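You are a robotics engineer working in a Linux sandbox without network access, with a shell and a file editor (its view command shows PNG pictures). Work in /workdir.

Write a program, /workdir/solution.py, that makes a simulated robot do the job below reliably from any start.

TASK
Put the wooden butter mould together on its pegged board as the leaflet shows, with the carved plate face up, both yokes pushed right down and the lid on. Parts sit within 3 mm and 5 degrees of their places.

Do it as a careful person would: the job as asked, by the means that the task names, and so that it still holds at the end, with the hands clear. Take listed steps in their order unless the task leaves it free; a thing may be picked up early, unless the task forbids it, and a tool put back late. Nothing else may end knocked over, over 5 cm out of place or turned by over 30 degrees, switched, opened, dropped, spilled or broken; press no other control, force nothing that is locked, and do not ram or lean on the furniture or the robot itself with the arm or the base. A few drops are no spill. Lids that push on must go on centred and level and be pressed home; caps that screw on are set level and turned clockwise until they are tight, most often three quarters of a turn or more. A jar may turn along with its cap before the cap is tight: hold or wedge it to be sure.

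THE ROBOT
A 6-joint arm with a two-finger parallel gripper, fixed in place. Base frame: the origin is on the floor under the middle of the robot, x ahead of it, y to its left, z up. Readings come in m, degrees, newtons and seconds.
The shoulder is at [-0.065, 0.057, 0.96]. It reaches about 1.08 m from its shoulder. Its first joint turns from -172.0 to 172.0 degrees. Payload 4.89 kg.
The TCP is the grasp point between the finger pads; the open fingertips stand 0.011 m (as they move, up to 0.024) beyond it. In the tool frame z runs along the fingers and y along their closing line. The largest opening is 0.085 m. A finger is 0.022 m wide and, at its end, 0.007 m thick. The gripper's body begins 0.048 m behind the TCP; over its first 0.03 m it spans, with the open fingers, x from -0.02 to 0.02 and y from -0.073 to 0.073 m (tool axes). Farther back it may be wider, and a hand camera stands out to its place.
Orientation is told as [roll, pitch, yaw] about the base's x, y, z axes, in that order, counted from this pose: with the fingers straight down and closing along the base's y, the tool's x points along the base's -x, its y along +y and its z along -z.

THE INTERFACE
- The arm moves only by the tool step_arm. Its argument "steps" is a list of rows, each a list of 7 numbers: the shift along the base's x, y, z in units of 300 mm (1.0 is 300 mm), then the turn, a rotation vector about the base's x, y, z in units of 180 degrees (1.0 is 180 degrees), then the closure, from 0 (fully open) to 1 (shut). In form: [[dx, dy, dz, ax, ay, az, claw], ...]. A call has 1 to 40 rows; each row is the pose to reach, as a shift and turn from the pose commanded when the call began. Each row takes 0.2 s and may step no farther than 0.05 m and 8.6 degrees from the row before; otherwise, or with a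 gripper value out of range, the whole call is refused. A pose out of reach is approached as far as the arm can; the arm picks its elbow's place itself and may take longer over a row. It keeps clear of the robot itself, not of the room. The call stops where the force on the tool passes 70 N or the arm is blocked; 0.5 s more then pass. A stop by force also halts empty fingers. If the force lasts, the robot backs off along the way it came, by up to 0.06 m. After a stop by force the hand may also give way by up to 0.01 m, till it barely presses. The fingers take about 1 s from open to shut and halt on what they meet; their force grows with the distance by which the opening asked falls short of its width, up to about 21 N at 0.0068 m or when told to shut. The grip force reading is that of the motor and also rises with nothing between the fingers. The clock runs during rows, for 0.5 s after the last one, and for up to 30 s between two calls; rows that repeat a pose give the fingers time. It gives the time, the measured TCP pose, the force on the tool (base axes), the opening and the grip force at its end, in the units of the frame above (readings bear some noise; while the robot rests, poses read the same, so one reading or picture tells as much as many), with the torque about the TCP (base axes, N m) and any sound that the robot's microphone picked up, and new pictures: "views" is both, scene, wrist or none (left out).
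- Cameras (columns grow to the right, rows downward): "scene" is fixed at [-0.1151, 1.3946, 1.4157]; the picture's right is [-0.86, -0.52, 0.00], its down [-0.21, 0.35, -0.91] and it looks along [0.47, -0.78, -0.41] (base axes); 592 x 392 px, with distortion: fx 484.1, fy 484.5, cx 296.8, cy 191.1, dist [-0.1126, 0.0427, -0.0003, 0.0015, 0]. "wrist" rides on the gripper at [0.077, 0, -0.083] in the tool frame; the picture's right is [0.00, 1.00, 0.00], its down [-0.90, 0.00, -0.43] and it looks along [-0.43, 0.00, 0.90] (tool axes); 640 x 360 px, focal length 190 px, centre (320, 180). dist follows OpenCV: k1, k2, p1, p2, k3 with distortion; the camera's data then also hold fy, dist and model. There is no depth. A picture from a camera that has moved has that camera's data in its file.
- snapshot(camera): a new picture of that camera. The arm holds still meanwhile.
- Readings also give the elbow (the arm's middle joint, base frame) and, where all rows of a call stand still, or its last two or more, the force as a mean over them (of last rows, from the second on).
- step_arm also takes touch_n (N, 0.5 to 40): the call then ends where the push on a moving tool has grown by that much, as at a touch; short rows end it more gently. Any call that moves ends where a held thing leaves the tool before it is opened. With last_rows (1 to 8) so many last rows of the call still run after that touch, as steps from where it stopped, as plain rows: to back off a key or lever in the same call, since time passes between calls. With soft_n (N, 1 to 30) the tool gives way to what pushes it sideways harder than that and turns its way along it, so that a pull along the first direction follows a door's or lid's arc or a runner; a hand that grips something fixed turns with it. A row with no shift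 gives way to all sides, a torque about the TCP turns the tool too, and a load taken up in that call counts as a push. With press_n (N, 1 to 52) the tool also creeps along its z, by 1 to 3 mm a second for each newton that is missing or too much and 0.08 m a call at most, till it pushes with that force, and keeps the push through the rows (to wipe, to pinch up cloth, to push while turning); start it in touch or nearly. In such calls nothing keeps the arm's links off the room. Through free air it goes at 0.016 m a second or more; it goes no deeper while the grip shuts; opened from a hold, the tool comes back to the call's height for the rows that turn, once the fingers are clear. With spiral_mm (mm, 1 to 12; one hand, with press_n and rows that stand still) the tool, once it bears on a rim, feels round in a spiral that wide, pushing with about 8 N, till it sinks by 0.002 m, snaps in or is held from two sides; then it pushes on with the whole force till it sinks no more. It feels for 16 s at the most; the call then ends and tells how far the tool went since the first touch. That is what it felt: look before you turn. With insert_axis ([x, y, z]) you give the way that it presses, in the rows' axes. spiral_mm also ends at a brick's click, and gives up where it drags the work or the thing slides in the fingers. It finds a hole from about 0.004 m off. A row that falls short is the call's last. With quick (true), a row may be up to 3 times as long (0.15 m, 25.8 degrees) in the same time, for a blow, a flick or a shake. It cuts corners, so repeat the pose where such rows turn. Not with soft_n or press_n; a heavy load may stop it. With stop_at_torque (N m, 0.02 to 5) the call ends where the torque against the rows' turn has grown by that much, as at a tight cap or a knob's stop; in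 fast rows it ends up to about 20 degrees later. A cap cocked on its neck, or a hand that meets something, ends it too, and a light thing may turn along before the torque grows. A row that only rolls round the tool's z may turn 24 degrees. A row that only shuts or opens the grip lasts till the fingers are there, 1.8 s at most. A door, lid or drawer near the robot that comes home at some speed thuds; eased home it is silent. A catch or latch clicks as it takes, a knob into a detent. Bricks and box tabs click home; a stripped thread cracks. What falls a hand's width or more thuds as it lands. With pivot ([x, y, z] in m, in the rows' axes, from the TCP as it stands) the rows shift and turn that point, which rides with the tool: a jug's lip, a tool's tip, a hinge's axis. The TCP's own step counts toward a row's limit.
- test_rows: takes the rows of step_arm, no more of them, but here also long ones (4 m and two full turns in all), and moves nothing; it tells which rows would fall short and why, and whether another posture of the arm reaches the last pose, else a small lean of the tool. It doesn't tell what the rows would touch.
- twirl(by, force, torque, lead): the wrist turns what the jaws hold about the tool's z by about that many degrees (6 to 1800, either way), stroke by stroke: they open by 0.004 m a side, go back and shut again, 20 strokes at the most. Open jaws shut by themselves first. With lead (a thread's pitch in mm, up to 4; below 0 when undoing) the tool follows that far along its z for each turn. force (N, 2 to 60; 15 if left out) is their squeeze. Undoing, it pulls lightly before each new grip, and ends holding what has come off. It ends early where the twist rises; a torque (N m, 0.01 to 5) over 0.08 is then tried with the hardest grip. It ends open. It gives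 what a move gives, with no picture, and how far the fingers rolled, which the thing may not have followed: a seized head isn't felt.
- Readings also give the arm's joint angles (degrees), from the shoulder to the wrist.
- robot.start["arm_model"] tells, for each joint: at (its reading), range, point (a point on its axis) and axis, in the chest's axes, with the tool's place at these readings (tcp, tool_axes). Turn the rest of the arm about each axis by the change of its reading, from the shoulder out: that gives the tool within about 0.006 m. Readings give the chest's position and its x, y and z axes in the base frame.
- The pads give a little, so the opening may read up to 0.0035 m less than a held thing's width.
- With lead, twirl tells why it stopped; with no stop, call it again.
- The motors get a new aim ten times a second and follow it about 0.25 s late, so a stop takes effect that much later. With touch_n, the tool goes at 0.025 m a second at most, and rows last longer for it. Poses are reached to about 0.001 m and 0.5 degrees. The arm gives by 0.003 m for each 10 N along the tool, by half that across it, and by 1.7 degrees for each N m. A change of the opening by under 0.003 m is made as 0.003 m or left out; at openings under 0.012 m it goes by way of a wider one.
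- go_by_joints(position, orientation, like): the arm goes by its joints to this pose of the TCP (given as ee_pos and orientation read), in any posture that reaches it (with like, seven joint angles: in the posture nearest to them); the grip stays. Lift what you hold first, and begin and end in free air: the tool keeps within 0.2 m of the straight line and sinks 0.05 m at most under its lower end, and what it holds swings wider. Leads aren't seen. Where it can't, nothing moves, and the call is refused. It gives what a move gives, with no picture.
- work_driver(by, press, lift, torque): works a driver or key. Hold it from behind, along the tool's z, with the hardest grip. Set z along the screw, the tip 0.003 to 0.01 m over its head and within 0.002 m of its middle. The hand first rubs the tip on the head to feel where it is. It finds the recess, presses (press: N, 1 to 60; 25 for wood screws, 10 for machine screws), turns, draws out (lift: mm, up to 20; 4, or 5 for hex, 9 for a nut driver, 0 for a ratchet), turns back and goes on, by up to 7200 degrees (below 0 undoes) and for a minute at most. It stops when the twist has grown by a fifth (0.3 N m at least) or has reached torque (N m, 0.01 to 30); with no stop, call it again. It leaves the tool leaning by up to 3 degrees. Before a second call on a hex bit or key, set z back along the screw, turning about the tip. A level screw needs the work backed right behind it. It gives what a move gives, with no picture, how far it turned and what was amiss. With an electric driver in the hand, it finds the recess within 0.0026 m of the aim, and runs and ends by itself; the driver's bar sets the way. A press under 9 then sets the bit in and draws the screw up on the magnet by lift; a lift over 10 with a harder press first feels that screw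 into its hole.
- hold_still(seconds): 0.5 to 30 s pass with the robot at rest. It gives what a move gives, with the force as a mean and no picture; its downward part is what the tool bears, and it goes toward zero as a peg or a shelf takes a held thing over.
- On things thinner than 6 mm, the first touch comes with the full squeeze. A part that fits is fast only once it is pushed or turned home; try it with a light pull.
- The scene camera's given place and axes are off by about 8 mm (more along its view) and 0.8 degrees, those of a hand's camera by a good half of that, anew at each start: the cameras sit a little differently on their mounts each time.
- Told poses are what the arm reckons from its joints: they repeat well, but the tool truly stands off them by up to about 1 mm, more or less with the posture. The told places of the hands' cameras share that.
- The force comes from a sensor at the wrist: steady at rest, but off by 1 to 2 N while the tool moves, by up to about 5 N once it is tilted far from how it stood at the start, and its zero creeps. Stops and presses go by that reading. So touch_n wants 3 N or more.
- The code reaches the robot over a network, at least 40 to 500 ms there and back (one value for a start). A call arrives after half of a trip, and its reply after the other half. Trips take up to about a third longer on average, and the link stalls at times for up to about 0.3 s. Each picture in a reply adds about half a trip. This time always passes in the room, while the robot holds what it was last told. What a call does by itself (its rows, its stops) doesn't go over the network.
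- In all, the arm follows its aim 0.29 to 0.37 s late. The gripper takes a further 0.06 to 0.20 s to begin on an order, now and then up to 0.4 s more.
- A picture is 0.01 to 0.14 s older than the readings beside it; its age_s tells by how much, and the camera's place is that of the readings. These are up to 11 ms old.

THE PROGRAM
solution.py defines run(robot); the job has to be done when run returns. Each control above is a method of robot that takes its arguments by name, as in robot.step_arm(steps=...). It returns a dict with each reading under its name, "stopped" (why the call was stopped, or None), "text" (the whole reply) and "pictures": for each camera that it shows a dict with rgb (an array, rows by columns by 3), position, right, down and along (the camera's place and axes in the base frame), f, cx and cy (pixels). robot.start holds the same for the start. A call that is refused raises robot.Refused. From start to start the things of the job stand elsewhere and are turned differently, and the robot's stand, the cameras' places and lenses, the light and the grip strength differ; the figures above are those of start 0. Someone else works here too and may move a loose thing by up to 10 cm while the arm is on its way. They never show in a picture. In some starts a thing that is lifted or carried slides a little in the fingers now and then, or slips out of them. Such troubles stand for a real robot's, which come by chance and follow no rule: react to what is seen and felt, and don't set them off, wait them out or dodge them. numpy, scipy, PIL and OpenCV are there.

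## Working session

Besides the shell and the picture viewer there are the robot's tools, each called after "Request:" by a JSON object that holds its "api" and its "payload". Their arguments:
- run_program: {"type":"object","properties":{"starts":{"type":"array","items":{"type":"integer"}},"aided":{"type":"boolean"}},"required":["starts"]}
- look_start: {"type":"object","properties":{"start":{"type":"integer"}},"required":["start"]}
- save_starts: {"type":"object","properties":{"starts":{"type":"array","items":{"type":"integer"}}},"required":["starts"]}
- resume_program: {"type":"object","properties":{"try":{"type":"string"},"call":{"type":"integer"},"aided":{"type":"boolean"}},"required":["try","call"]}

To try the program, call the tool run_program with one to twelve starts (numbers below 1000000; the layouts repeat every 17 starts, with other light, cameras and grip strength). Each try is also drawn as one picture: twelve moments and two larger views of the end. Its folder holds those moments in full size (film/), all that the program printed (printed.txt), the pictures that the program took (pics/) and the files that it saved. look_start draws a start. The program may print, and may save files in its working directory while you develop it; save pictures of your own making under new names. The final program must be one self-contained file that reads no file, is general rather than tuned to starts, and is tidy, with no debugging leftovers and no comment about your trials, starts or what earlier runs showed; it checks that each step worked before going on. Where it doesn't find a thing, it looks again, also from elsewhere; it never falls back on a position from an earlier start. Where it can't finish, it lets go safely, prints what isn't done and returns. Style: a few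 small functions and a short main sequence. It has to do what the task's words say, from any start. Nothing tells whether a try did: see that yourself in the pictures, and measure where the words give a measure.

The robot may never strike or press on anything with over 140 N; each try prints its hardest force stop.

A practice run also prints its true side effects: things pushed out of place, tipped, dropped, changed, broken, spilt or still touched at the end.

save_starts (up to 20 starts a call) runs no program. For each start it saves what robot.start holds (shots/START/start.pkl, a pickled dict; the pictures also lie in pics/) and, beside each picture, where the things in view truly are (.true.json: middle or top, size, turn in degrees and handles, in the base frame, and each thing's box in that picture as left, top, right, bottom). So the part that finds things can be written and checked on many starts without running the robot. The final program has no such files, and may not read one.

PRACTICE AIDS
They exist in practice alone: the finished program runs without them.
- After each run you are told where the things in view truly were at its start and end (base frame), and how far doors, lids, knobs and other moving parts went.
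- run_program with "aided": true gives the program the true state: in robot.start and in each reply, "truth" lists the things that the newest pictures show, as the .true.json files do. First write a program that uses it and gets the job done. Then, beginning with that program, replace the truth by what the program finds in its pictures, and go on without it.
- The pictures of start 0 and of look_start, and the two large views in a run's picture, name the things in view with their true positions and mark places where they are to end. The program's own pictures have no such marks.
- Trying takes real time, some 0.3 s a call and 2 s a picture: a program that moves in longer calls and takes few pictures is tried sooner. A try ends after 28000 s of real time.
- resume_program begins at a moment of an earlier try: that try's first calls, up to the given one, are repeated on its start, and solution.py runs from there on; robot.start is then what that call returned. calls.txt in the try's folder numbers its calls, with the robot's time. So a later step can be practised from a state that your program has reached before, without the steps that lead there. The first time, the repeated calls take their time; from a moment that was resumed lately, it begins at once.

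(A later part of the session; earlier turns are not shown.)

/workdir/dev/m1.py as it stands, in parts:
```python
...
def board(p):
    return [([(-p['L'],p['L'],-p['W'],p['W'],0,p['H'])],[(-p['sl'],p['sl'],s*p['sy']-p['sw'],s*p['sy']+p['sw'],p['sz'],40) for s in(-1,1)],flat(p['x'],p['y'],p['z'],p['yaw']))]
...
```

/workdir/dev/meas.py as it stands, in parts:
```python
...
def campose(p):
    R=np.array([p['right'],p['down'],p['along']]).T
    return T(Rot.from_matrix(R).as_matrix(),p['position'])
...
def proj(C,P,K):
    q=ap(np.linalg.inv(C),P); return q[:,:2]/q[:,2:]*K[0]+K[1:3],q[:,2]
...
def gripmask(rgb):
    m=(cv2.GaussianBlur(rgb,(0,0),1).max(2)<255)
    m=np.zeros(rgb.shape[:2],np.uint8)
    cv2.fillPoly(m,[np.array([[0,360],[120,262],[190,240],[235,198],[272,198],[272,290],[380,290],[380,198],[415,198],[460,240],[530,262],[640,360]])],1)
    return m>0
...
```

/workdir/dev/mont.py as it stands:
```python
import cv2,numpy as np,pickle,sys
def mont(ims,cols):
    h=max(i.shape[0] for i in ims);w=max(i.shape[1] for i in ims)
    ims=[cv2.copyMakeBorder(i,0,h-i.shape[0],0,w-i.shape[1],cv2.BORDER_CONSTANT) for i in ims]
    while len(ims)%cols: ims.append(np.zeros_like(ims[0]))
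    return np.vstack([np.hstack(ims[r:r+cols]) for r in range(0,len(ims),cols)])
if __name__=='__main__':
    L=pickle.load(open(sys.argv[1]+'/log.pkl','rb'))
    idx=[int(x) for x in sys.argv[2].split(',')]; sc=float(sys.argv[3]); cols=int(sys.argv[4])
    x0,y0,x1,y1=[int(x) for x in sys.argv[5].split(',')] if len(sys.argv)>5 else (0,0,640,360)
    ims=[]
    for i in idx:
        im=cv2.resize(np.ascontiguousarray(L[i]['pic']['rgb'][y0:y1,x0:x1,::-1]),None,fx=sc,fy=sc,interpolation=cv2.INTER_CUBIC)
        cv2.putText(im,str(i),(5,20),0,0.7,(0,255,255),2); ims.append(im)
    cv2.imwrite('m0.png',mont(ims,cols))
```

View /workdir/m0.png

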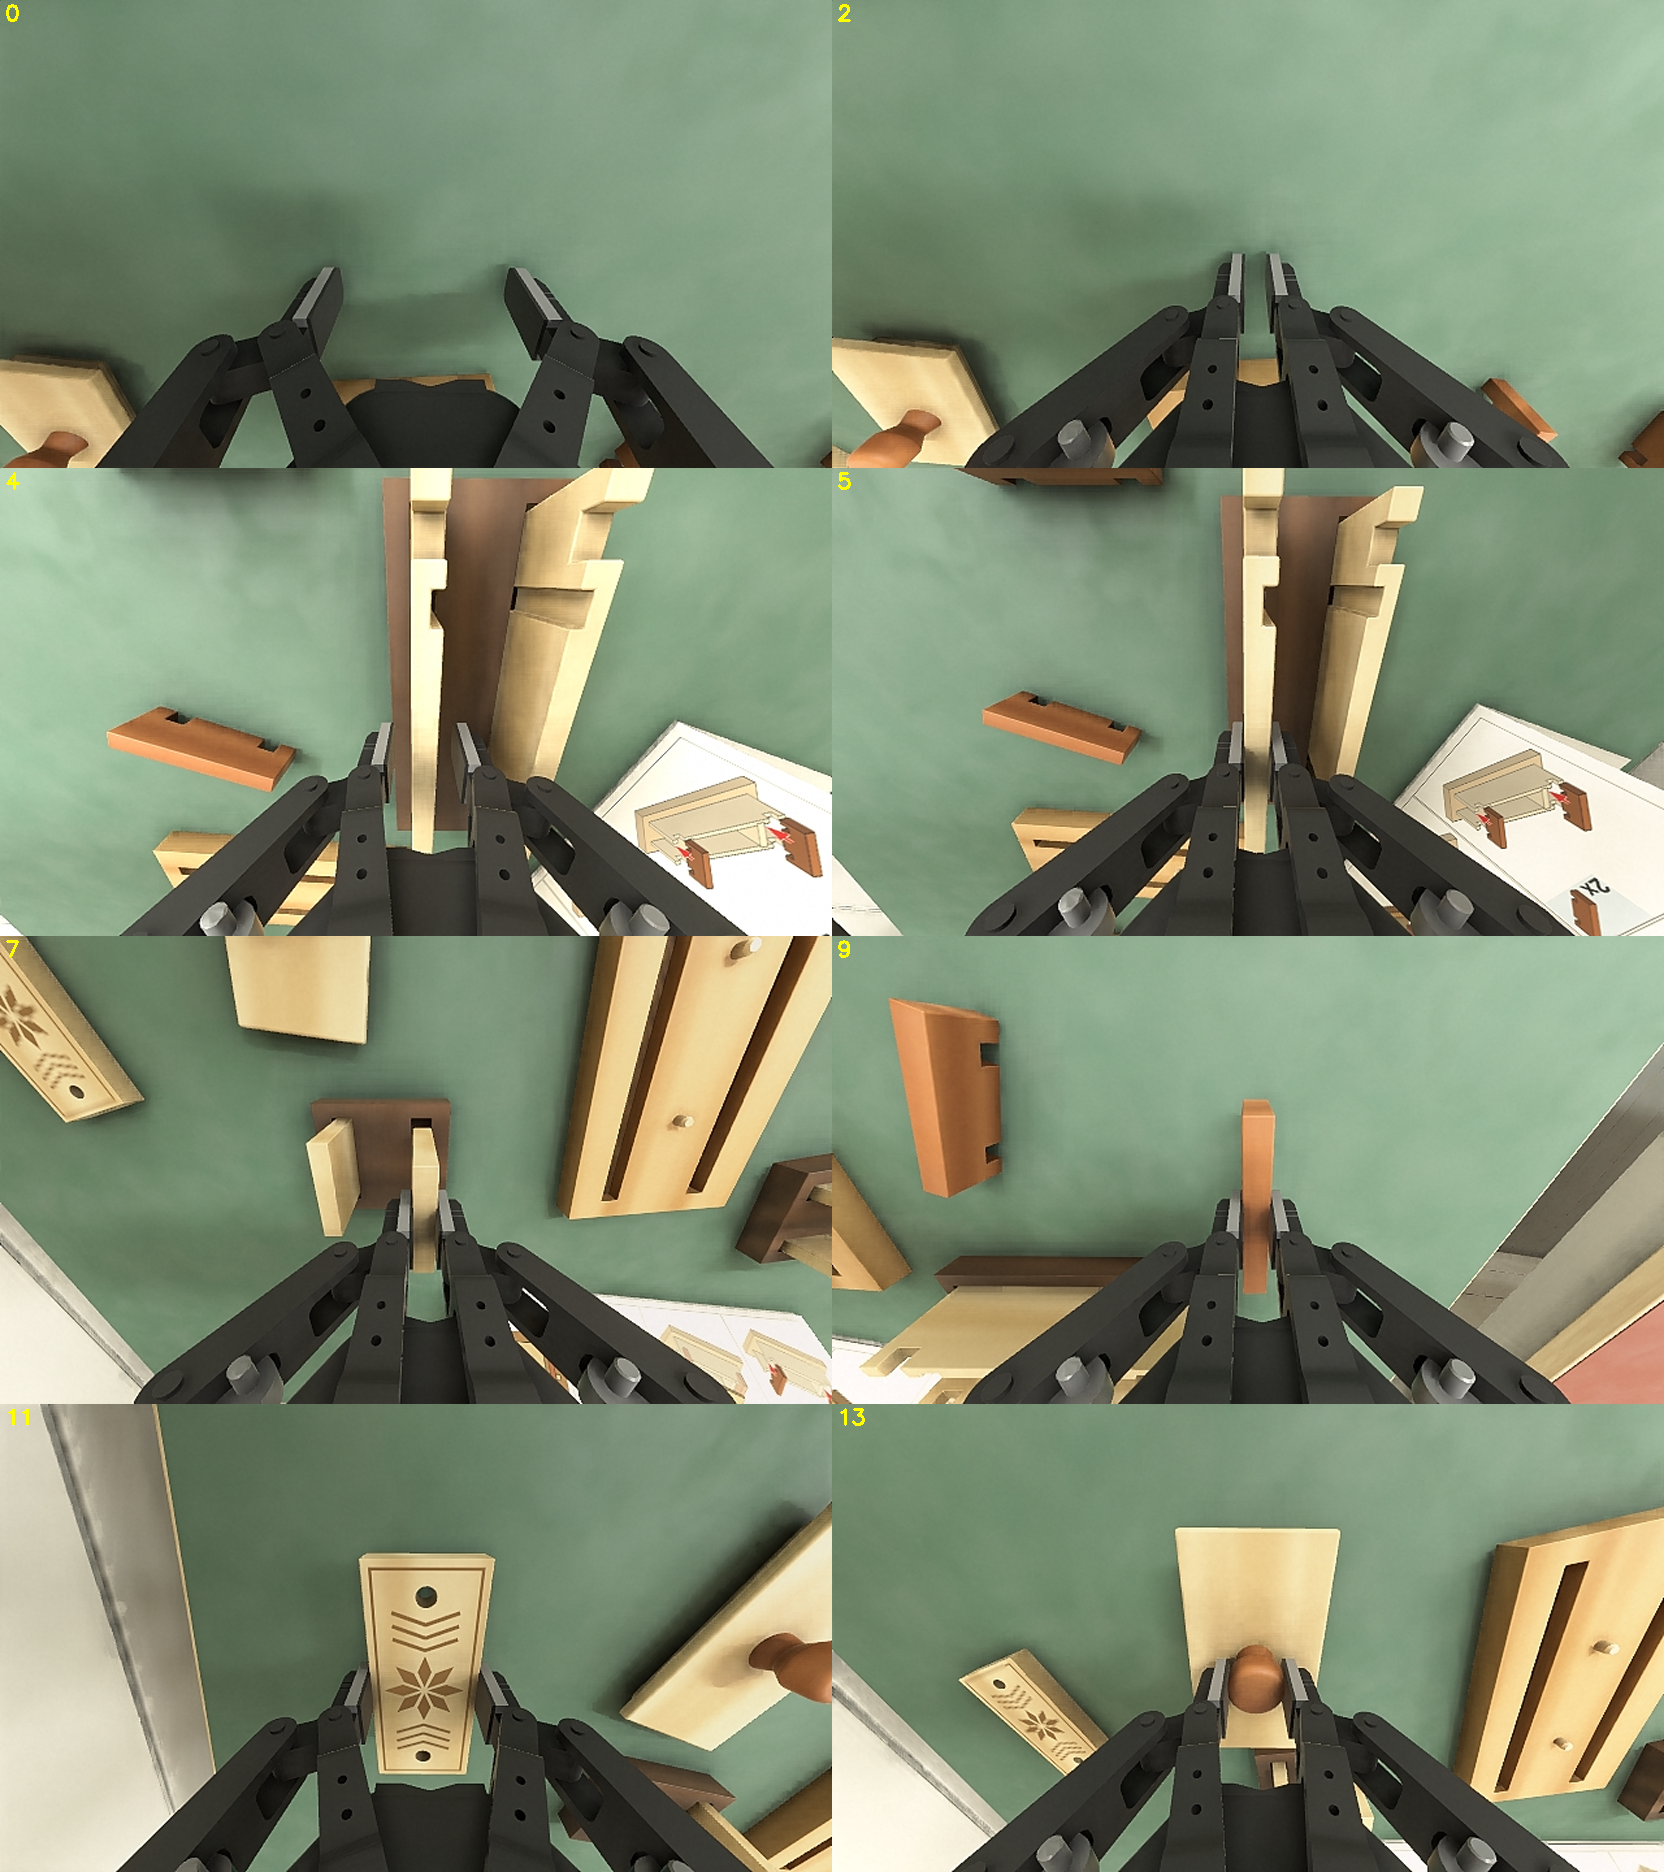

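```bash
cd /workdir; cat > dev/p1_core.py <<'EOF'
"""Assemble the wooden butter mould on its pegged board.

Every part is a small solid model that is fitted to the edges in the wrist
camera's pictures: on the table, in the hand and on the mould.  Lengths are in
metres (millimetres in the models) and poses are 4 x 4 matrices.
"""
import itertools

import cv2
import numpy as np
from scipy.spatial.transform import Rotation

MM = 0.001
UP = np.array([0.0, 0.0, 1.0])
FINGERS_DOWN = np.diag([-1.0, 1.0, -1.0])
FULL_OPENING = 0.085
TABLE_GUESS = 0.74


class Trouble(Exception):
    """A step did not work."""


# ---------------------------------------------------------------- poses

def pose(position=(0, 0, 0), rotation=np.eye(3)):
    matrix = np.eye(4)
    matrix[:3, :3], matrix[:3, 3] = rotation, position
    return matrix


def turn(axis, degrees):
    return Rotation.from_euler(axis, degrees, degrees=True).as_matrix()


def from_rotvec(vector):
    return Rotation.from_rotvec(vector).as_matrix()


def to_rotvec(rotation):
    return Rotation.from_matrix(rotation).as_rotvec()


def inverse(matrix):
    return pose(-matrix[:3, :3].T @ matrix[:3, 3], matrix[:3, :3].T)


def apply(matrix, points):
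    return np.asarray(points) @ matrix[:3, :3].T + matrix[:3, 3]


def raised(matrix, height):
    return pose(UP * height) @ matrix


def nudge(six):
    """The small motion given by a shift and a rotation vector."""
    return pose(six[:3], from_rotvec(six[3:]))


def difference(a, b):
    """Shift and rotation vector, in base axes, that lead from pose a to pose b."""
    return np.r_[b[:3, 3] - a[:3, 3], to_rotvec(b[:3, :3] @ a[:3, :3].T)]


def spread(x, y, z, about_x, about_y, about_z):
    """How far a pose may be off, from millimetres and degrees."""
    return np.r_[np.array([x, y, z]) * MM, np.radians([about_x, about_y, about_z])]


def unit(vectors):
    return vectors / np.maximum(np.linalg.norm(vectors, axis=-1, keepdims=True), 1e-12)


def heading(vector):
    return np.degrees(np.arctan2(vector[1], vector[0]))


def lean_and_yaw(rotation):
    """Split a tool orientation into a lean (rotation vector) and a yaw (degrees)."""
    axis = np.cross(-UP, rotation[:, 2])
    lean = unit(axis) * np.arctan2(np.linalg.norm(axis), -rotation[2, 2])
    return lean, heading((from_rotvec(-lean) @ rotation @ FINGERS_DOWN)[:, 0])


def tool_rotation(yaw, forward=0.0):
    """Fingers down at this yaw, then swung forward, away from the camera's side."""
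    return turn("z", yaw) @ turn("y", -forward) @ FINGERS_DOWN


def fingertip(opening):
    """How far the fingertips stand beyond the TCP."""
    return np.sqrt(0.0571 ** 2 - (opening / 2 - 0.0049) ** 2) - 0.0323

EOF
cat > dev/p3_arm.py <<'EOF'

# ---------------------------------------------------------------- the arm

class Arm:
    """Straight moves to absolute poses, and the arm's reach."""

    JOINTS = [0, 1, 3, 4, 5, 6]

    def __init__(self, robot):
        self.robot = robot
        model = robot.start["arm_model"]
        chest = pose(robot.start["chest position"], np.array(robot.start["chest axes"]).T)
        self.points = apply(chest, model["point"])[self.JOINTS]
        self.axes = np.array(model["axis"])[self.JOINTS] @ chest[:3, :3].T
        self.home_joints = np.array(model["at"])[self.JOINTS]
        self.limits = np.array(model["range"])[self.JOINTS] + np.array([[5], [5], [14], [5], [5], [4]]) * [1, -1]
        self.base = self.points[0] * [1, 1, 0]
        self.claw = 0.0
        self.read(robot.start)
        self.home = self.aim = self.tool

    def read(self, reply):
        self.reply = reply
        self.tool = pose(reply["ee_pos"], turn("xyz", reply["orientation"]) @ FINGERS_DOWN)
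        self.joints = np.array(reply["joint angles"])[self.JOINTS]
        self.opening = reply["grip_width"]

    def outward(self, position):
        return unit((position - self.base) * [1, 1, 0])

    def forward(self, joints):
        """The tool's pose and its Jacobian at these joint angles."""
        motion, axes, points = np.eye(4), [], []
        for point, axis, angle in zip(self.points, self.axes, np.radians(joints - self.home_joints)):
            axes.append(motion[:3, :3] @ axis)
            points.append(apply(motion, point))
            rotation = cv2.Rodrigues(unit(axis) * angle)[0]
            motion = motion @ pose(point - rotation @ point, rotation)
        tool = motion @ self.home
        return tool, np.hstack([np.cross(axes, tool[:3, 3] - np.array(points)), axes]).T

    def solve(self, goal):
        """Joint angles for a tool pose, or None where it is out of easy reach."""
        swing = heading(self.outward(goal[:3, 3])) - 12
        joints = np.array([swing, 25, 90, 115, 90, swing - lean_and_yaw(goal[:3, :3])[1]], float)
        for _ in range(25):
            tool, jacobian = self.forward(joints)
            error = difference(tool, goal)
            if np.abs(error).max() < 3e-4:
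                joints[5] = (joints[5] + 180) % 360 - 180
                inside = (joints > self.limits[:, 0]) & (joints < self.limits[:, 1])
                return joints if inside.all() else None
            change = np.degrees(np.linalg.solve(jacobian.T @ jacobian + 1e-4 * np.eye(6), jacobian.T @ error))
            joints += change * min(1, 25 / np.abs(change).max())
        return None

    def path(self, goal, step):
        """Poses from the aim to the goal, turning the way that the wrist allows."""
        (lean0, yaw0), (lean1, yaw1) = lean_and_yaw(self.aim[:3, :3]), lean_and_yaw(goal[:3, :3])
        swing = heading(self.outward(goal[:3, 3])) - heading(self.outward(self.aim[:3, 3]))
        twist = (yaw1 - yaw0 + 180) % 360 - 180
        if abs(self.joints[5] + swing - twist) > 120 and abs(twist) + abs(swing) > 5:
            joints = self.solve(goal)
            if joints is not None:
                twist += 360 * round((swing + self.joints[5] - joints[5] - twist) / 360)
        shift = goal[:3, 3] - self.aim[:3, 3]
        angle = np.hypot(twist, np.degrees(np.linalg.norm(lean1 - lean0)))
        count = int(max(1, np.ceil(np.linalg.norm(shift) / step), np.ceil(angle / 7)))
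        return [pose(self.aim[:3, 3] + t * shift,
                     from_rotvec(lean0 + t * (lean1 - lean0)) @ tool_rotation(yaw0 + t * twist))
                for t in np.linspace(0, 1, count + 1)[1:]]

    def move(self, goal, step=0.04, settle=1, **options):
        """Go straight to the goal.  Tells whether the arm got there unhindered."""
        poses = self.path(goal, step)
        while poses:
            batch, poses = poses[:22], poses[22:]
            rows = [[*(difference(self.aim, p) / np.repeat([0.3, np.pi], 3)).tolist(), self.claw] for p in batch]
            self.read(self.robot.step_arm(steps=rows + rows[-1:] * (0 if poses else settle), **options))
            line = unit(batch[-1][:3, 3] - self.aim[:3, 3])
            if "out of reach" in self.reply["text"] or (self.reply["stopped"] and "touch_n" not in options):
                self.aim = self.tool
                return False
            if self.reply["stopped"]:
                self.aim = pose(line * (line @ (self.tool[:3, 3] - batch[-1][:3, 3]))) @ batch[-1]
                return False
            self.aim = batch[-1]
        return True

    def feel(self, goal, force=5.0):
        """Go slowly towards the goal.  Tells whether the tool touched something."""
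        return not self.move(goal, step=0.005, settle=0, touch_n=force)

    def grip(self, opening):
        self.claw = float(np.clip(1 - opening / FULL_OPENING, 0, 1))
        self.move(self.aim, settle=2)
EOF
cat > dev/collect.py <<'EOF'
import pickle
def scene_centre(pic):
    rgb=cv2.GaussianBlur(pic['rgb'],(0,0),1).astype(np.float32)+4
    rg,rb=np.log(rgb[...,0]/rgb[...,1]),np.log(rgb[...,0]/rgb[...,2])
    n,lab,st,_=cv2.connectedComponentsWithStats((rg<-0.15).astype(np.uint8))
    hull=cv2.convexHull(cv2.findNonZero((lab==1+st[1:,4].argmax()).astype(np.uint8)))
    m=cv2.erode(cv2.fillConvexPoly(np.zeros(rg.shape,np.uint8),hull,1),np.ones((9,9)))>0
    v,u=np.nonzero(m&(rb>0.5)&(rg>0.05))
    K=np.array([[pic['f'],0,pic['cx']],[0,pic.get('fy',pic['f']),pic['cy']],[0,0,1]])
    xy=cv2.undistortPoints(np.c_[u,v].astype(np.float32)[:,None],K,np.array(pic.get('dist',np.zeros(5))))[:,0]
    rays=np.c_[xy,np.ones(len(xy))]@np.array([pic['right'],pic['down'],pic['along']])
    P=pic['position']+rays*((0.78-pic['position'][2])/rays[:,2:])
    return np.percentile(P,[15,85],axis=0).mean(0)
CAM=np.array([0.077,0,-0.083])
def aimed(target,R,dist):
    return pose(np.array(target)-R@(CAM+dist*np.array([-0.31,0,0.95])),R)
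def run(robot):
    a=Arm(robot); log=[]
    def snap(tag):
        r=robot.snapshot(camera='wrist'); p=dict(r['pictures']['wrist']); p['rgb']=cv2.imencode('.png',p['rgb'])[1]
        log.append(dict(tag=tag,pic=p,tool=a.tool,opening=a.opening,aim=a.aim))
    def go(g):
        if a.solve(g) is None: print('unreachable',g[:3,3]); return False
        if not a.move(g,settle=2): print('SHORT',a.reply['text'],a.solve(g))
        return True
    T=robot.start['truth']
    c=scene_centre(robot.start['pictures']['scene']); u=a.outward(c); v=np.cross(UP,u)
    print('centre',c,np.mean([t['centre'] for t in T],0))
    go(pose([*a.aim[:2,3],1.06],a.aim[:3,:3]))
    for du,dv,f in [(-.14,.27,0),(-.14,0,0),(-.14,-.27,0),(.08,-.27,12),(.08,0,12),(.08,.27,12)]:
        p=c+du*u+dv*v; p[2]=1.06
        for k in range(10):
            g=pose(p-k*0.02*a.outward(p),tool_rotation(heading(u),f))
            if a.solve(g) is not None: break
        go(g); snap('survey')
    b=[t for t in T if t['name']=='mould board'][0]; bc=np.array(b['centre']); az=heading(a.outward(bc))-12
    for dy,f,d in [(0,0,.26),(-90,0,.19),(-90,25,.19),(0,25,.2),(90,25,.19),(90,0,.19)]:
        if go(aimed(bc,tool_rotation(az+dy,f),d)): snap('cal')
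    for t in T:
        if 'holder' in t['name'] or 'board' in t['name'] or 'leaflet' in t['name']: continue
        p=np.array([*t['centre'][:2],t['foot_top_z'][1]+0.06]); az=heading(a.outward(p))-12
        yaw=t['yaw']+(90 if t['size'][0]<t['size'][1] else 0); yaw=az+(yaw-az+90)%180-90
        go(pose([*a.aim[:2,3],0.89],a.aim[:3,:3]))
        if go(pose([*p[:2],0.89],tool_rotation(yaw))) and go(pose(p,tool_rotation(yaw))): snap(t['name'])
    pickle.dump(dict(log=log,truth=T,start=robot.start),open('log.pkl','wb'))
EOF
cat dev/p1_core.py dev/p3_arm.py dev/collect.py > solution.py
python3 - <<'EOF'
import pickle,json,numpy as np
import solution as S
class R: pass
for i in range(17):
    r=R(); r.start=pickle.load(open(f'shots/{i}/start.pkl','rb'))
    T=json.load(open(f'shots/{i}/pics/000_scene.true.json'))['things']
    a=S.Arm(r)
    P=np.array([t['centre'] for t in T if 'holder' not in t['name']])
    print(i,S.scene_centre(r.start['pictures']['scene']).round(2),((P.min(0)+P.max(0))/2).round(2),np.abs(a.solve(a.home)-a.joints).max().round(2), a.solve(S.pose([0.8978, 0.3308, 0.9387],S.tool_rotation(-3,20))).round(1))
EOF
```

```text
0 [0.56 0.43 0.78] [0.63 0.24 0.77] 0.04 [ 14.6  52.6  49.9 121.6  95.9  16.6]
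1 [0.65 0.45 0.78] [0.6  0.24 0.77] 0.04 [ 14.6  52.6  49.8 121.6  95.9  16.6]
2 [0.49 0.45 0.78] [0.73 0.26 0.77] 0.06 [ 14.6  52.7  49.7 121.5  96.   16.6]
3 [0.71 0.22 0.78] [0.71 0.07 0.77] 0.04 [ 14.6  52.6  49.9 121.6  95.9  16.6]
4 [0.66 0.29 0.78] [0.69 0.06 0.77] 0.05 [ 14.6  52.7  49.8 121.6  95.9  16.6]
5 [0.69 0.33 0.78] [0.7  0.11 0.77] 0.05 [ 14.6  52.7  49.8 121.6  96.   16.6]
6 [0.37 0.67 0.78] [0.46 0.5  0.77] 0.04 [ 14.6  52.7  49.8 121.6  96.   16.6]
7 [ 0.63 -0.08  0.78] [ 0.64 -0.3   0.77] 0.04 [ 14.6  52.7  49.7 121.5  95.9  16.6]
8 [0.68 0.13 0.78] [ 0.68 -0.07  0.77] 0.05 [ 14.6  52.7  49.8 121.6  95.9  16.6]
9 [0.67 0.68 0.78] [0.62 0.17 0.77] 0.04 [ 14.6  52.7  49.7 121.5  96.   16.6]
10 [0.62 0.42 0.78] [0.62 0.19 0.77] 0.04 [ 14.6  52.6  49.9 121.7  95.9  16.6]
11 [0.42 0.51 0.78] [0.65 0.36 0.77] 0.04 [ 14.6  52.7  49.8 121.6  95.9  16.6]
12 [0.66 0.38 0.78] [0.71 0.2  0.81] 0.04 [ 14.6  52.6  49.8 121.6  96.   16.5]
13 [0.62 0.48 0.78] [0.68 0.22 0.77] 0.04 [ 14.6  52.7  49.8 121.6  95.9  16.6]
14 [0.66 0.51 0.78] [0.77 0.22 0.77] 0.05 [ 14.6  52.7  49.7 121.5  96.   16.6]
15 [0.26 0.64 0.78] [0.45 0.58 0.77] 0.03 [ 14.6  52.7  49.8 121.6  95.9  16.6]
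16 [0.7  0.3  0.78] [0.7  0.14 0.77] 0.03 [ 14.6  52.6  49.8 121.6  96.   16.6]
```

```bash
cd /workdir; python3 - <<'EOF'
s=open('dev/collect.py').read()
a=s.index('def scene_centre'); b=s.index('CAM=')
s=s[:a]+'''def scene_centre(pic,dbg=None):
    rgb=cv2.GaussianBlur(pic['rgb'],(0,0),1).astype(np.float32)+4
    K=np.array([[pic['f'],0,pic['cx']],[0,pic.get('fy',pic['f']),pic['cy']],[0,0,1]])
    x,y=np.meshgrid(np.arange(-0.4,1.4,0.01),np.arange(-1.3,1.3,0.01))
    P=np.stack([x,y,0*x+0.76],-1)
    q=(P-pic['position'])@np.array([pic['right'],pic['down'],pic['along']]).T
    uv=cv2.projectPoints(q.reshape(-1,3),np.zeros(3),np.zeros(3),K,np.array(pic.get('dist',np.zeros(5))))[0].reshape(x.shape+(2,)).astype(np.float32)
    uv[np.hypot(q[...,0],q[...,1])>q[...,2]]=-9
    im=cv2.remap(rgb,uv,None,cv2.INTER_LINEAR,borderValue=(1,1,1))
    rg,gb=np.log(im[...,0]/im[...,1]),np.log(im[...,1]/im[...,2])
    n,lab,st,_=cv2.connectedComponentsWithStats((rg<-0.15).astype(np.uint8))
    top=lab==1+st[1:,4].argmax()
    hull=cv2.convexHull(cv2.findNonZero(top.astype(np.uint8)))
    m=cv2.erode(cv2.fillConvexPoly(np.zeros(rg.shape,np.uint8),hull,1),np.ones((9,9)))>0
    w=m&(rg-np.median(rg[top])>0.38)&(gb-np.median(gb[top])>0.05)
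    if dbg is not None: d=im.copy(); d[w]=(255,0,255); dbg.append(d[...,::-1].astype(np.uint8))
    return np.percentile(P[w],[3,97],axis=0).mean(0)
'''+s[b:]
open('dev/collect.py','w').write(s)
EOF
cat dev/p1_core.py dev/p3_arm.py dev/collect.py > solution.py
python3 - <<'EOF'
import pickle,json,numpy as np,sys,cv2
import solution as S
sys.path.insert(0,'dev'); from mont import mont
D=[]
for i in range(17):
    st=pickle.load(open(f'shots/{i}/start.pkl','rb'))
    T=json.load(open(f'shots/{i}/pics/000_scene.true.json'))['things']
    P=np.array([t['centre'] for t in T if 'holder' not in t['name'] and 'leaf' not in t['name']])
    print(i,(S.scene_centre(st['pictures']['scene'],D)-((P.min(0)+P.max(0))/2)).round(2),end='; ')
cv2.imwrite('m0.png',mont(D,9))
EOF
```

```text
0 [ 0.01  0.06 -0.01]; 1 [ 0.05  0.17 -0.01]; 2 [-0.12  0.29 -0.01]; 3 [ 0.05  0.05 -0.01]; 4 [ 0.02  0.11 -0.01]; 5 [ 0.07  0.09 -0.01]; 6 [ 0.02  0.08 -0.01]; 7 [ 0.05  0.04 -0.01]; 8 [-0.01  0.07 -0.01]; 9 [ 0.01  0.29 -0.01]; 10 [-0.01  0.11 -0.01]; 11 [-0.1   0.02 -0.01]; 12 [-0.01  0.07 -0.01]; 13 [-0.03  0.12 -0.01]; 14 [ 0.02  0.11 -0.01]; 15 [ 0.03  0.01 -0.01]; 16 [ 0.11  0.09 -0.01]; 
```

View /workdir/m0.png

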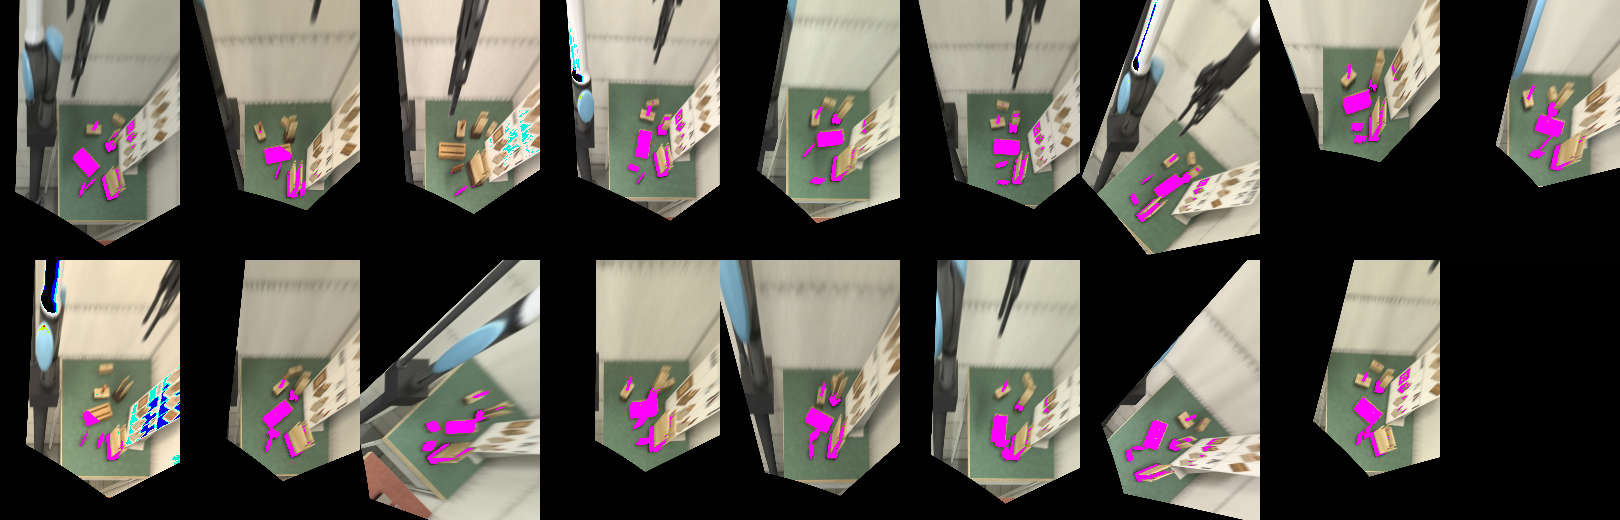

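```bash
cd /workdir; python3 - <<'EOF'
s=open('dev/collect.py').read()
a=s.index('    hull=cv2'); b=s.index('CAM=')
s=s[:a]+'''    rect=cv2.minAreaRect(P[top][:,:2].astype(np.float32))
    if dbg is not None: dbg.append(rect)
    return np.array([*rect[0],0.76])
'''+s[b:]
open('dev/collect.py','w').write(s)
EOF
cat dev/p1_core.py dev/p3_arm.py dev/collect.py > solution.py
python3 - <<'EOF'
import pickle,json,numpy as np,sys,cv2
import solution as S
for i in range(17):
    D=[]
    st=pickle.load(open(f'shots/{i}/start.pkl','rb'))
    T=json.load(open(f'shots/{i}/pics/000_scene.true.json'))['things']
    P=np.array([t['centre'] for t in T if 'holder' not in t['name'] and 'leaf' not in t['name']])
    c=S.scene_centre(st['pictures']['scene'],D); box=cv2.boxPoints(D[0])
    print(i,(c-((P.min(0)+P.max(0))/2)).round(2)[:2],np.round(D[0][1],2),round(D[0][2]),{t['name'][-5:]:round(cv2.pointPolygonTest(box*1000,(t['centre'][0]*1000,t['centre'][1]*1000),True)) for t in T if t['name'][-5:] in('plate','d lid','d end')})
EOF
```

```text
0 [-0.    0.09] [1.14 0.85] 90 {'plate': 120, 'd end': 327, 'd lid': 233}
1 [-0.07  0.18] [1.08 0.62] 37 {'plate': -192, 'd end': -109, 'd lid': 53}
2 [-0.16  0.32] [0.76 0.32] 33 {'plate': -585, 'd end': -500, 'd lid': -400}
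3 [0.   0.03] [0.85 1.11] 0 {'plate': 133, 'd end': 274, 'd lid': 266}
4 [0.   0.07] [0.81 1.08] 1 {'plate': 45, 'd end': 180, 'd lid': 226}
5 [-0.    0.09] [1.09 0.84] 90 {'plate': 52, 'd end': 252, 'd lid': 248}
6 [-0.01  0.07] [0.86 1.08] 44 {'plate': 63, 'd end': 210, 'd lid': 246}
7 [0.02 0.05] [0.85 1.11] 1 {'plate': 94, 'd end': 315, 'd lid': 242}
8 [ 0.01 -0.31] [1.85 0.78] 90 {'plate': 321, 'd end': 311, 'd lid': 192}
9 [-0.14  0.38] [1.17 0.62] 41 {'plate': -384, 'd end': -281, 'd lid': -161}
10 [0.02 0.08] [0.84 1.12] 0 {'plate': 109, 'd end': 305, 'd lid': 274}
11 [ 0.05 -0.26] [1.03 1.74] 43 {'plate': 253, 'd end': 339, 'd lid': 515}
12 [-0.01  0.07] [0.84 1.07] 0 {'plate': 161, 'd end': 232, 'd lid': 222}
13 [-0.03  0.13] [1.07 0.84] 89 {'plate': 38, 'd end': 182, 'd lid': 188}
14 [-0.06  0.11] [0.82 1.08] 0 {'plate': 29, 'd end': 266, 'd lid': 164}
15 [-0.04  0.01] [0.87 1.16] 46 {'plate': 121, 'd end': 373, 'd lid': 229}
16 [-0.01  0.09] [0.85 1.16] 1 {'plate': 105, 'd end': 274, 'd lid': 265}
```

Request:
{"api": "run_program", "payload": {"starts": [0,1,2,3,4,5,6,7,8], "aided": true}}

```text
start 0: the program ran to its end; ended at 113 s after 57 calls; force stops 0; side effects: none; picture: runs/006_start0/film.png
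truly, at the start (base frame, m): mould board middle [0.48, 0.317, 0.755], turned 48.0 degrees; carved plate middle [0.816, -0.12, 0.748], turned -146.0 degrees; long mould side middle [0.697, 0.573, 0.786], turned -104.0 degrees; short mould end middle [0.748, 0.17, 0.781], turned -116.0 degrees; locking yoke middle [0.435, 0.602, 0.759], turned -166.0 degrees; long mould side middle [0.753, 0.559, 0.786], turned 76.0 degrees; short mould end middle [0.723, 0.118, 0.781], turned -116.0 degrees; locking yoke middle [0.521, 0.543, 0.759], turned -132.0 degrees; mould lid middle [0.556, -0.007, 0.765], turned 3.0 degrees
truly, at the end (base frame, m): mould board middle [0.48, 0.317, 0.755], turned 48.0 degrees; carved plate middle [0.816, -0.12, 0.748], turned -146.0 degrees; long mould side middle [0.697, 0.573, 0.786], turned -104.0 degrees; short mould end middle [0.748, 0.17, 0.781], turned -116.0 degrees; locking yoke middle [0.435, 0.602, 0.759], turned -166.0 degrees; long mould side middle [0.753, 0.559, 0.786], turned 76.0 degrees; short mould end middle [0.723, 0.118, 0.781], turned -116.0 degrees; locking yoke middle [0.521, 0.543, 0.759], turned -132.0 degrees; mould lid middle [0.556, -0.007, 0.765], turned 3.0 degrees; short draining holder middle [0.735, 0.144, 0.751], turned -116.0 degrees; butter mould leaflet middle [0.928, 0.215, 0.873], turned -91.0 degrees
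centre [0.625      0.32999998 0.76      ] [0.63655556 0.30611111 0.76888889]

start 1: the program ran to its end; ended at 103 s after 54 calls; force stops 0; side effects: none; picture: runs/006_start1/film.png
truly, at the start (base frame, m): mould board middle [0.564, 0.219, 0.755], turned -11.0 degrees; carved plate middle [0.658, -0.104, 0.748], turned 38.0 degrees; long mould side middle [0.683, 0.532, 0.786], turned -89.0 degrees; short mould end middle [0.684, 0.066, 0.781], turned -103.0 degrees; locking yoke middle [0.812, 0.592, 0.759], turned -1.0 degrees; long mould side middle [0.741, 0.533, 0.786], turned 91.0 degrees; short mould end middle [0.671, 0.01, 0.781], turned -103.0 degrees; locking yoke middle [0.563, 0.41, 0.759], turned -159.0 degrees; mould lid middle [0.38, -0.006, 0.765], turned -110.0 degrees; long draining holder middle [0.712, 0.532, 0.751], turned -89.0 degrees; short draining holder middle [0.677, 0.038, 0.751], turned -103.0 degrees
truly, at the end (base frame, m): mould board middle [0.564, 0.219, 0.755], turned -11.0 degrees; carved plate middle [0.658, -0.104, 0.748], turned 38.0 degrees; long mould side middle [0.683, 0.532, 0.786], turned -89.0 degrees; short mould end middle [0.684, 0.066, 0.781], turned -103.0 degrees; locking yoke middle [0.812, 0.592, 0.759], turned -1.0 degrees; long mould side middle [0.741, 0.533, 0.786], turned 91.0 degrees; short mould end middle [0.671, 0.01, 0.781], turned -103.0 degrees; locking yoke middle [0.563, 0.41, 0.759], turned -159.0 degrees; mould lid middle [0.38, -0.006, 0.765], turned -110.0 degrees; short draining holder middle [0.677, 0.038, 0.751], turned -103.0 degrees
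centre [0.52760005 0.42820001 0.76      ] [0.64954545 0.25654545 0.76563636]
unreachable [0.812 0.592 0.89 ]

start 2: the program ran to its end; ended at 98 s after 58 calls; force stops 0; side effects: none; picture: runs/006_start2/film.png
truly, at the start (base frame, m): mould board middle [0.526, 0.165, 0.755], turned 4.0 degrees; carved plate middle [0.933, -0.067, 0.748], turned 120.0 degrees; long mould side middle [0.731, 0.4, 0.786], turned -103.0 degrees; short mould end middle [0.775, -0.008, 0.781], turned -86.0 degrees; locking yoke middle [0.608, 0.578, 0.759], turned -124.0 degrees; long mould side middle [0.787, 0.387, 0.786], turned 77.0 degrees; short mould end middle [0.779, -0.066, 0.781], turned -86.0 degrees; locking yoke middle [0.571, 0.358, 0.759], turned -113.0 degrees; mould lid middle [0.619, -0.05, 0.765], turned -83.0 degrees
truly, at the end (base frame, m): mould board middle [0.526, 0.165, 0.755], turned 4.0 degrees; carved plate middle [0.933, -0.067, 0.748], turned 120.0 degrees; long mould side middle [0.731, 0.4, 0.786], turned -103.0 degrees; short mould end middle [0.775, -0.008, 0.781], turned -86.0 degrees; locking yoke middle [0.608, 0.578, 0.759], turned -124.0 degrees; long mould side middle [0.787, 0.387, 0.786], turned 77.0 degrees; short mould end middle [0.779, -0.066, 0.781], turned -86.0 degrees; locking yoke middle [0.571, 0.358, 0.759], turned -113.0 degrees; mould lid middle [0.619, -0.05, 0.765], turned -83.0 degrees; short draining holder middle [0.777, -0.037, 0.751], turned -86.0 degrees
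centre [0.56657737 0.5799771  0.76      ] [0.70322222 0.18855556 0.76888889]

start 3: the program ran to its end; ended at 99 s after 57 calls; force stops 0; side effects: none; picture: runs/006_start3/film.png
truly, at the start (base frame, m): mould board middle [0.665, 0.108, 0.755], turned 100.0 degrees; carved plate middle [0.766, -0.317, 0.748], turned -15.0 degrees; long mould side middle [0.814, 0.318, 0.786], turned -100.0 degrees; short mould end middle [0.867, -0.023, 0.781], turned -91.0 degrees; locking yoke middle [0.629, 0.464, 0.759], turned 35.0 degrees; long mould side middle [0.871, 0.307, 0.786], turned 80.0 degrees; short mould end middle [0.866, -0.081, 0.781], turned -91.0 degrees; locking yoke middle [0.553, 0.362, 0.759], turned 109.0 degrees; mould lid middle [0.708, -0.184, 0.765], turned -165.0 degrees; short draining holder middle [0.867, -0.052, 0.751], turned -91.0 degrees
truly, at the end (base frame, m): mould board middle [0.665, 0.108, 0.755], turned 100.0 degrees; carved plate middle [0.766, -0.317, 0.748], turned -15.0 degrees; long mould side middle [0.814, 0.318, 0.786], turned -100.0 degrees; short mould end middle [0.867, -0.023, 0.781], turned -91.0 degrees; locking yoke middle [0.629, 0.464, 0.759], turned 35.0 degrees; long mould side middle [0.871, 0.307, 0.786], turned 80.0 degrees; short mould end middle [0.866, -0.081, 0.781], turned -91.0 degrees; locking yoke middle [0.553, 0.362, 0.759], turned 109.0 degrees; mould lid middle [0.708, -0.184, 0.765], turned -165.0 degrees; short draining holder middle [0.867, -0.052, 0.751], turned -91.0 degrees; butter mould leaflet middle [1.055, 0.058, 0.873], turned -94.0 degrees
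centre [0.71499991 0.1049999  0.76      ] [0.7606 0.0902 0.7671]

start 4: the program ran to its end; ended at 106 s after 57 calls; force stops 0; side effects: none; picture: runs/006_start4/film.png
truly, at the start (base frame, m): mould board middle [0.749, 0.019, 0.755], turned 172.0 degrees; carved plate middle [0.743, -0.362, 0.748], turned 16.0 degrees; long mould side middle [0.806, 0.335, 0.786], turned -83.0 degrees; short mould end middle [0.824, -0.168, 0.781], turned -83.0 degrees; locking yoke middle [0.601, 0.48, 0.759], turned -77.0 degrees; long mould side middle [0.863, 0.342, 0.786], turned 97.0 degrees; short mould end middle [0.831, -0.226, 0.781], turned -83.0 degrees; locking yoke middle [0.509, 0.168, 0.759], turned 47.0 degrees; mould lid middle [0.587, -0.182, 0.765], turned -86.0 degrees
truly, at the end (base frame, m): mould board middle [0.749, 0.019, 0.755], turned 172.0 degrees; carved plate middle [0.743, -0.362, 0.748], turned 16.0 degrees; long mould side middle [0.806, 0.335, 0.786], turned -83.0 degrees; short mould end middle [0.824, -0.168, 0.781], turned -83.0 degrees; locking yoke middle [0.601, 0.48, 0.759], turned -77.0 degrees; long mould side middle [0.863, 0.342, 0.786], turned 97.0 degrees; short mould end middle [0.831, -0.226, 0.781], turned -83.0 degrees; locking yoke middle [0.509, 0.168, 0.759], turned 47.0 degrees; mould lid middle [0.587, -0.182, 0.765], turned -86.0 degrees; short draining holder middle [0.828, -0.197, 0.751], turned -83.0 degrees
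centre [0.68810004 0.13330007 0.76      ] [0.72366667 0.04511111 0.76888889]

start 5: the program ran to its end; ended at 90 s after 57 calls; force stops 0; side effects: none; picture: runs/006_start5/film.png
truly, at the start (base frame, m): mould board middle [0.67, 0.144, 0.755], turned 4.0 degrees; carved plate middle [0.639, -0.298, 0.748], turned -166.0 degrees; long mould side middle [0.765, 0.396, 0.786], turned -80.0 degrees; short mould end middle [0.745, -0.04, 0.781], turned -92.0 degrees; locking yoke middle [0.629, 0.517, 0.759], turned 100.0 degrees; long mould side middle [0.822, 0.406, 0.786], turned 100.0 degrees; short mould end middle [0.743, -0.098, 0.781], turned -92.0 degrees; locking yoke middle [0.614, 0.334, 0.759], turned 78.0 degrees; mould lid middle [0.582, -0.102, 0.765], turned -9.0 degrees; short draining holder middle [0.744, -0.069, 0.751], turned -92.0 degrees; long draining holder middle [0.793, 0.401, 0.751], turned -80.0 degrees
truly, at the end (base frame, m): mould board middle [0.67, 0.144, 0.755], turned 4.0 degrees; carved plate middle [0.639, -0.298, 0.748], turned -166.0 degrees; long mould side middle [0.765, 0.396, 0.786], turned -80.0 degrees; short mould end middle [0.745, -0.04, 0.781], turned -92.0 degrees; locking yoke middle [0.629, 0.517, 0.759], turned 100.0 degrees; long mould side middle [0.822, 0.406, 0.786], turned 100.0 degrees; short mould end middle [0.743, -0.098, 0.781], turned -92.0 degrees; locking yoke middle [0.614, 0.334, 0.759], turned 78.0 degrees; mould lid middle [0.582, -0.102, 0.765], turned -9.0 degrees; short draining holder middle [0.744, -0.069, 0.751], turned -92.0 degrees
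centre [0.69999999 0.19500002 0.76      ] [0.70418182 0.14463636 0.76563636]

start 6: the program ran to its end; ended at 94 s after 57 calls; force stops 0; side effects: none; picture: runs/006_start6/film.png
truly, at the start (base frame, m): mould board middle [0.508, 0.518, 0.755], turned 144.0 degrees; carved plate middle [0.763, 0.216, 0.748], turned -96.0 degrees; long mould side middle [0.279, 0.75, 0.786], turned -43.0 degrees; short mould end middle [0.694, 0.435, 0.781], turned -51.0 degrees; locking yoke middle [0.148, 0.662, 0.759], turned -31.0 degrees; long mould side middle [0.319, 0.792, 0.786], turned 137.0 degrees; short mould end middle [0.73, 0.39, 0.781], turned -51.0 degrees; locking yoke middle [0.285, 0.452, 0.759], turned 57.0 degrees; mould lid middle [0.535, 0.249, 0.765], turned 141.0 degrees
truly, at the end (base frame, m): mould board middle [0.508, 0.518, 0.755], turned 144.0 degrees; carved plate middle [0.763, 0.216, 0.748], turned -96.0 degrees; long mould side middle [0.279, 0.75, 0.786], turned -43.0 degrees; short mould end middle [0.694, 0.435, 0.781], turned -51.0 degrees; locking yoke middle [0.148, 0.662, 0.759], turned -31.0 degrees; long mould side middle [0.319, 0.792, 0.786], turned 137.0 degrees; short mould end middle [0.73, 0.39, 0.781], turned -51.0 degrees; locking yoke middle [0.285, 0.452, 0.759], turned 57.0 degrees; mould lid middle [0.535, 0.249, 0.765], turned 141.0 degrees; short draining holder middle [0.712, 0.413, 0.751], turned -51.0 degrees
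centre [0.44366476 0.56917262 0.76      ] [0.47344444 0.496      0.76888889]

start 7: the program ran to its end; ended at 83 s after 54 calls; force stops 0; side effects: none; picture: runs/006_start7/film.png
truly, at the start (base frame, m): mould board middle [0.56, -0.268, 0.755], turned -19.0 degrees; carved plate middle [0.8, -0.702, 0.748], turned -101.0 degrees; long mould side middle [0.709, -0.024, 0.786], turned -89.0 degrees; short mould end middle [0.724, -0.425, 0.781], turned -84.0 degrees; locking yoke middle [0.592, 0.109, 0.759], turned 92.0 degrees; long mould side middle [0.767, -0.023, 0.786], turned 91.0 degrees; short mould end middle [0.731, -0.482, 0.781], turned -84.0 degrees; locking yoke middle [0.562, -0.012, 0.759], turned -90.0 degrees; mould lid middle [0.477, -0.492, 0.765], turned -47.0 degrees; long draining holder middle [0.738, -0.023, 0.751], turned -89.0 degrees
truly, at the end (base frame, m): mould board middle [0.56, -0.268, 0.755], turned -19.0 degrees; carved plate middle [0.8, -0.702, 0.748], turned -101.0 degrees; long mould side middle [0.709, -0.024, 0.786], turned -89.0 degrees; short mould end middle [0.724, -0.425, 0.781], turned -84.0 degrees; locking yoke middle [0.592, 0.109, 0.759], turned 92.0 degrees; long mould side middle [0.767, -0.023, 0.786], turned 91.0 degrees; short mould end middle [0.731, -0.482, 0.781], turned -84.0 degrees; locking yoke middle [0.562, -0.012, 0.759], turned -90.0 degrees; mould lid middle [0.477, -0.492, 0.765], turned -47.0 degrees; short draining holder middle [0.728, -0.453, 0.751], turned -84.0 degrees
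centre [ 0.65779138 -0.24481195  0.76      ] [ 0.666  -0.2342  0.7671]
unreachable [ 0.8   -0.702  0.89 ]

start 8: the program ran to its end; ended at 94 s after 58 calls; force stops 1, the hardest at 70 N; side effects: none; picture: runs/006_start8/film.png
truly, at the start (base frame, m): mould board middle [0.723, -0.072, 0.755], turned 14.0 degrees; carved plate middle [0.759, -0.396, 0.748], turned 74.0 degrees; long mould side middle [0.804, 0.243, 0.786], turned -76.0 degrees; short mould end middle [0.768, -0.221, 0.781], turned -89.0 degrees; locking yoke middle [0.576, 0.228, 0.759], turned 103.0 degrees; long mould side middle [0.86, 0.257, 0.786], turned 104.0 degrees; short mould end middle [0.769, -0.279, 0.781], turned -89.0 degrees; locking yoke middle [0.663, 0.12, 0.759], turned 39.0 degrees; mould lid middle [0.492, -0.328, 0.765], turned -103.0 degrees
truly, at the end (base frame, m): mould board middle [0.723, -0.072, 0.755], turned 14.0 degrees; carved plate middle [0.759, -0.396, 0.748], turned 74.0 degrees; long mould side middle [0.804, 0.243, 0.786], turned -76.0 degrees; short mould end middle [0.768, -0.221, 0.781], turned -89.0 degrees; locking yoke middle [0.576, 0.228, 0.759], turned 103.0 degrees; long mould side middle [0.86, 0.257, 0.786], turned 104.0 degrees; short mould end middle [0.769, -0.279, 0.781], turned -89.0 degrees; locking yoke middle [0.663, 0.12, 0.759], turned 39.0 degrees; mould lid middle [0.492, -0.328, 0.765], turned -103.0 degrees; short draining holder middle [0.768, -0.25, 0.751], turned -89.0 degrees
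centre [ 0.69000006 -0.375       0.76      ] [ 0.71266667 -0.04977778  0.76888889]
SHORT time_s: 12.9
ee_pos: [0.6148, -0.6443, 1.0599]
orientation: [-0.4, -11.1, -31.2]
ft_force: [0.3, -0.2, 0.5]
mean force: [0.49, 3.04, 4.99]
moment: [0.07, 0.04, 0.0]
grip_width: 0.0852
grasp_force: 0.0
joint angles: [-59.8, 45.8, 0.0, 40.8, 96.5, 85.1, -28.1]
elbow: [0.2191, -0.2601, 1.2563]
joints allow a turn about the tool's z of: [200.0, -140.0]
chest position: [0.0001, 0.0001, 0.9599]
chest axes: [[1.0, 0.0, 0.0], [0.0, 1.0, 0.0], [0.0, 0.0, 1.0]]
stops so far: 1, the hardest at 70 N
stopped in row 8: the force on the tool passed its limit at 70 N (the readings are from after the stop); the commanded pose is now the measured one [-59.78953722  46.58922769  39.54835021  96.652486    84.19902199
 -28.50355945]
```

```bash
cd /workdir; cat > dev/mos.py <<'EOF'
import sys;sys.path.insert(0,'dev');sys.path.insert(0,'.')
from meas import *
from mont import mont
ims=[]
for s in (0,1,7,8):
    D=pickle.load(open(f'runs/006_start{s}/log.pkl','rb'))
    S=[]
    for l in D['log']:
        if l['tag']!='survey': continue
        v=dict(l['pic']); v['rgb']=cv2.imdecode(v['rgb'],1).copy(); v['rgb'][gripmask(v['rgb'])]=0
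        C=campose(v); x,y=np.meshgrid(np.arange(0,1.4,.003),np.arange(1.2,-1.1,-.003)); P=np.stack([x,y,0*x+.74],-1)
        uv,z=proj(C,P.reshape(-1,3),np.array([189.5,319.5,179.5])); uv[z<0.01]=-9
        im=cv2.remap(v['rgb'],uv.reshape(x.shape+(2,)).astype(np.float32),None,cv2.INTER_LINEAR).astype(np.float32)
        im[im.min(2)<3]=np.nan; S.append(im)
    m=np.nan_to_num(np.nanmedian(S,0)).astype(np.uint8)[...,::-1].copy()
    for yy in np.arange(-1,1.2,.2): r=int((1.2-yy)/.003); cv2.line(m,(0,r),(10,r),(0,0,255)); cv2.putText(m,f'{yy:.1f}',(12,r+4),0,.4,(0,255,255))
    ims.append(m)
cv2.imwrite('m0.png',mont(ims,4))
EOF
python3 dev/mos.py 2>/dev/null; python3 - <<'EOF'
import pickle,json,numpy as np,sys,cv2
import solution as S
class R: pass
r=R(); r.start=pickle.load(open(f'shots/1/start.pkl','rb')); a=S.Arm(r)
for nm,c,yaw,half in (('yoke1',(0.812,0.592,0.785),89,54),('plate7',(0.8,-0.702,0.765),79,64),('plate11',(1.014,0.151,0.765),-28,64),('plate14',(0.926,-0.181,.765),66,64),('side15',(0.299,0.848,.82),-23,113)):
    for up in (0,0.06,0.11):
        out=[]
        for fl in (0,180):
            for off in (0,-0.03,0.03):
                p=np.array(c)+S.turn('z',yaw+fl)@[off,0,up]
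                ok=[f for f in sorted(range(-70,71,5),key=abs) if a.solve(S.pose(p,S.tool_rotation(yaw+fl,f))) is not None]
                out.append(ok[0] if ok else None)
        print(nm,up,out)
EOF
```

```text
yoke1 0 [20, 10, 25, -20, -25, -10]
yoke1 0.06 [20, 15, 30, -20, -30, -15]
yoke1 0.11 [25, 15, 30, -25, -30, -15]
plate7 0 [None, None, None, None, None, None]
plate7 0.06 [None, None, None, None, None, None]
plate7 0.11 [None, None, None, None, None, None]
plate11 0 [20, 10, 25, -20, -25, -10]
plate11 0.06 [20, 10, 25, -20, -25, -10]
plate11 0.11 [20, 15, 30, -20, -30, -15]
plate14 0 [0, 0, 0, 0, 0, 0]
plate14 0.06 [0, 0, 0, 0, 0, 0]
plate14 0.11 [0, 0, 0, 0, 0, 0]
side15 0 [0, 0, 0, 0, 0, 0]
side15 0.06 [0, 0, 0, 0, 0, 0]
side15 0.11 [0, 0, 0, 0, 0, 0]
```

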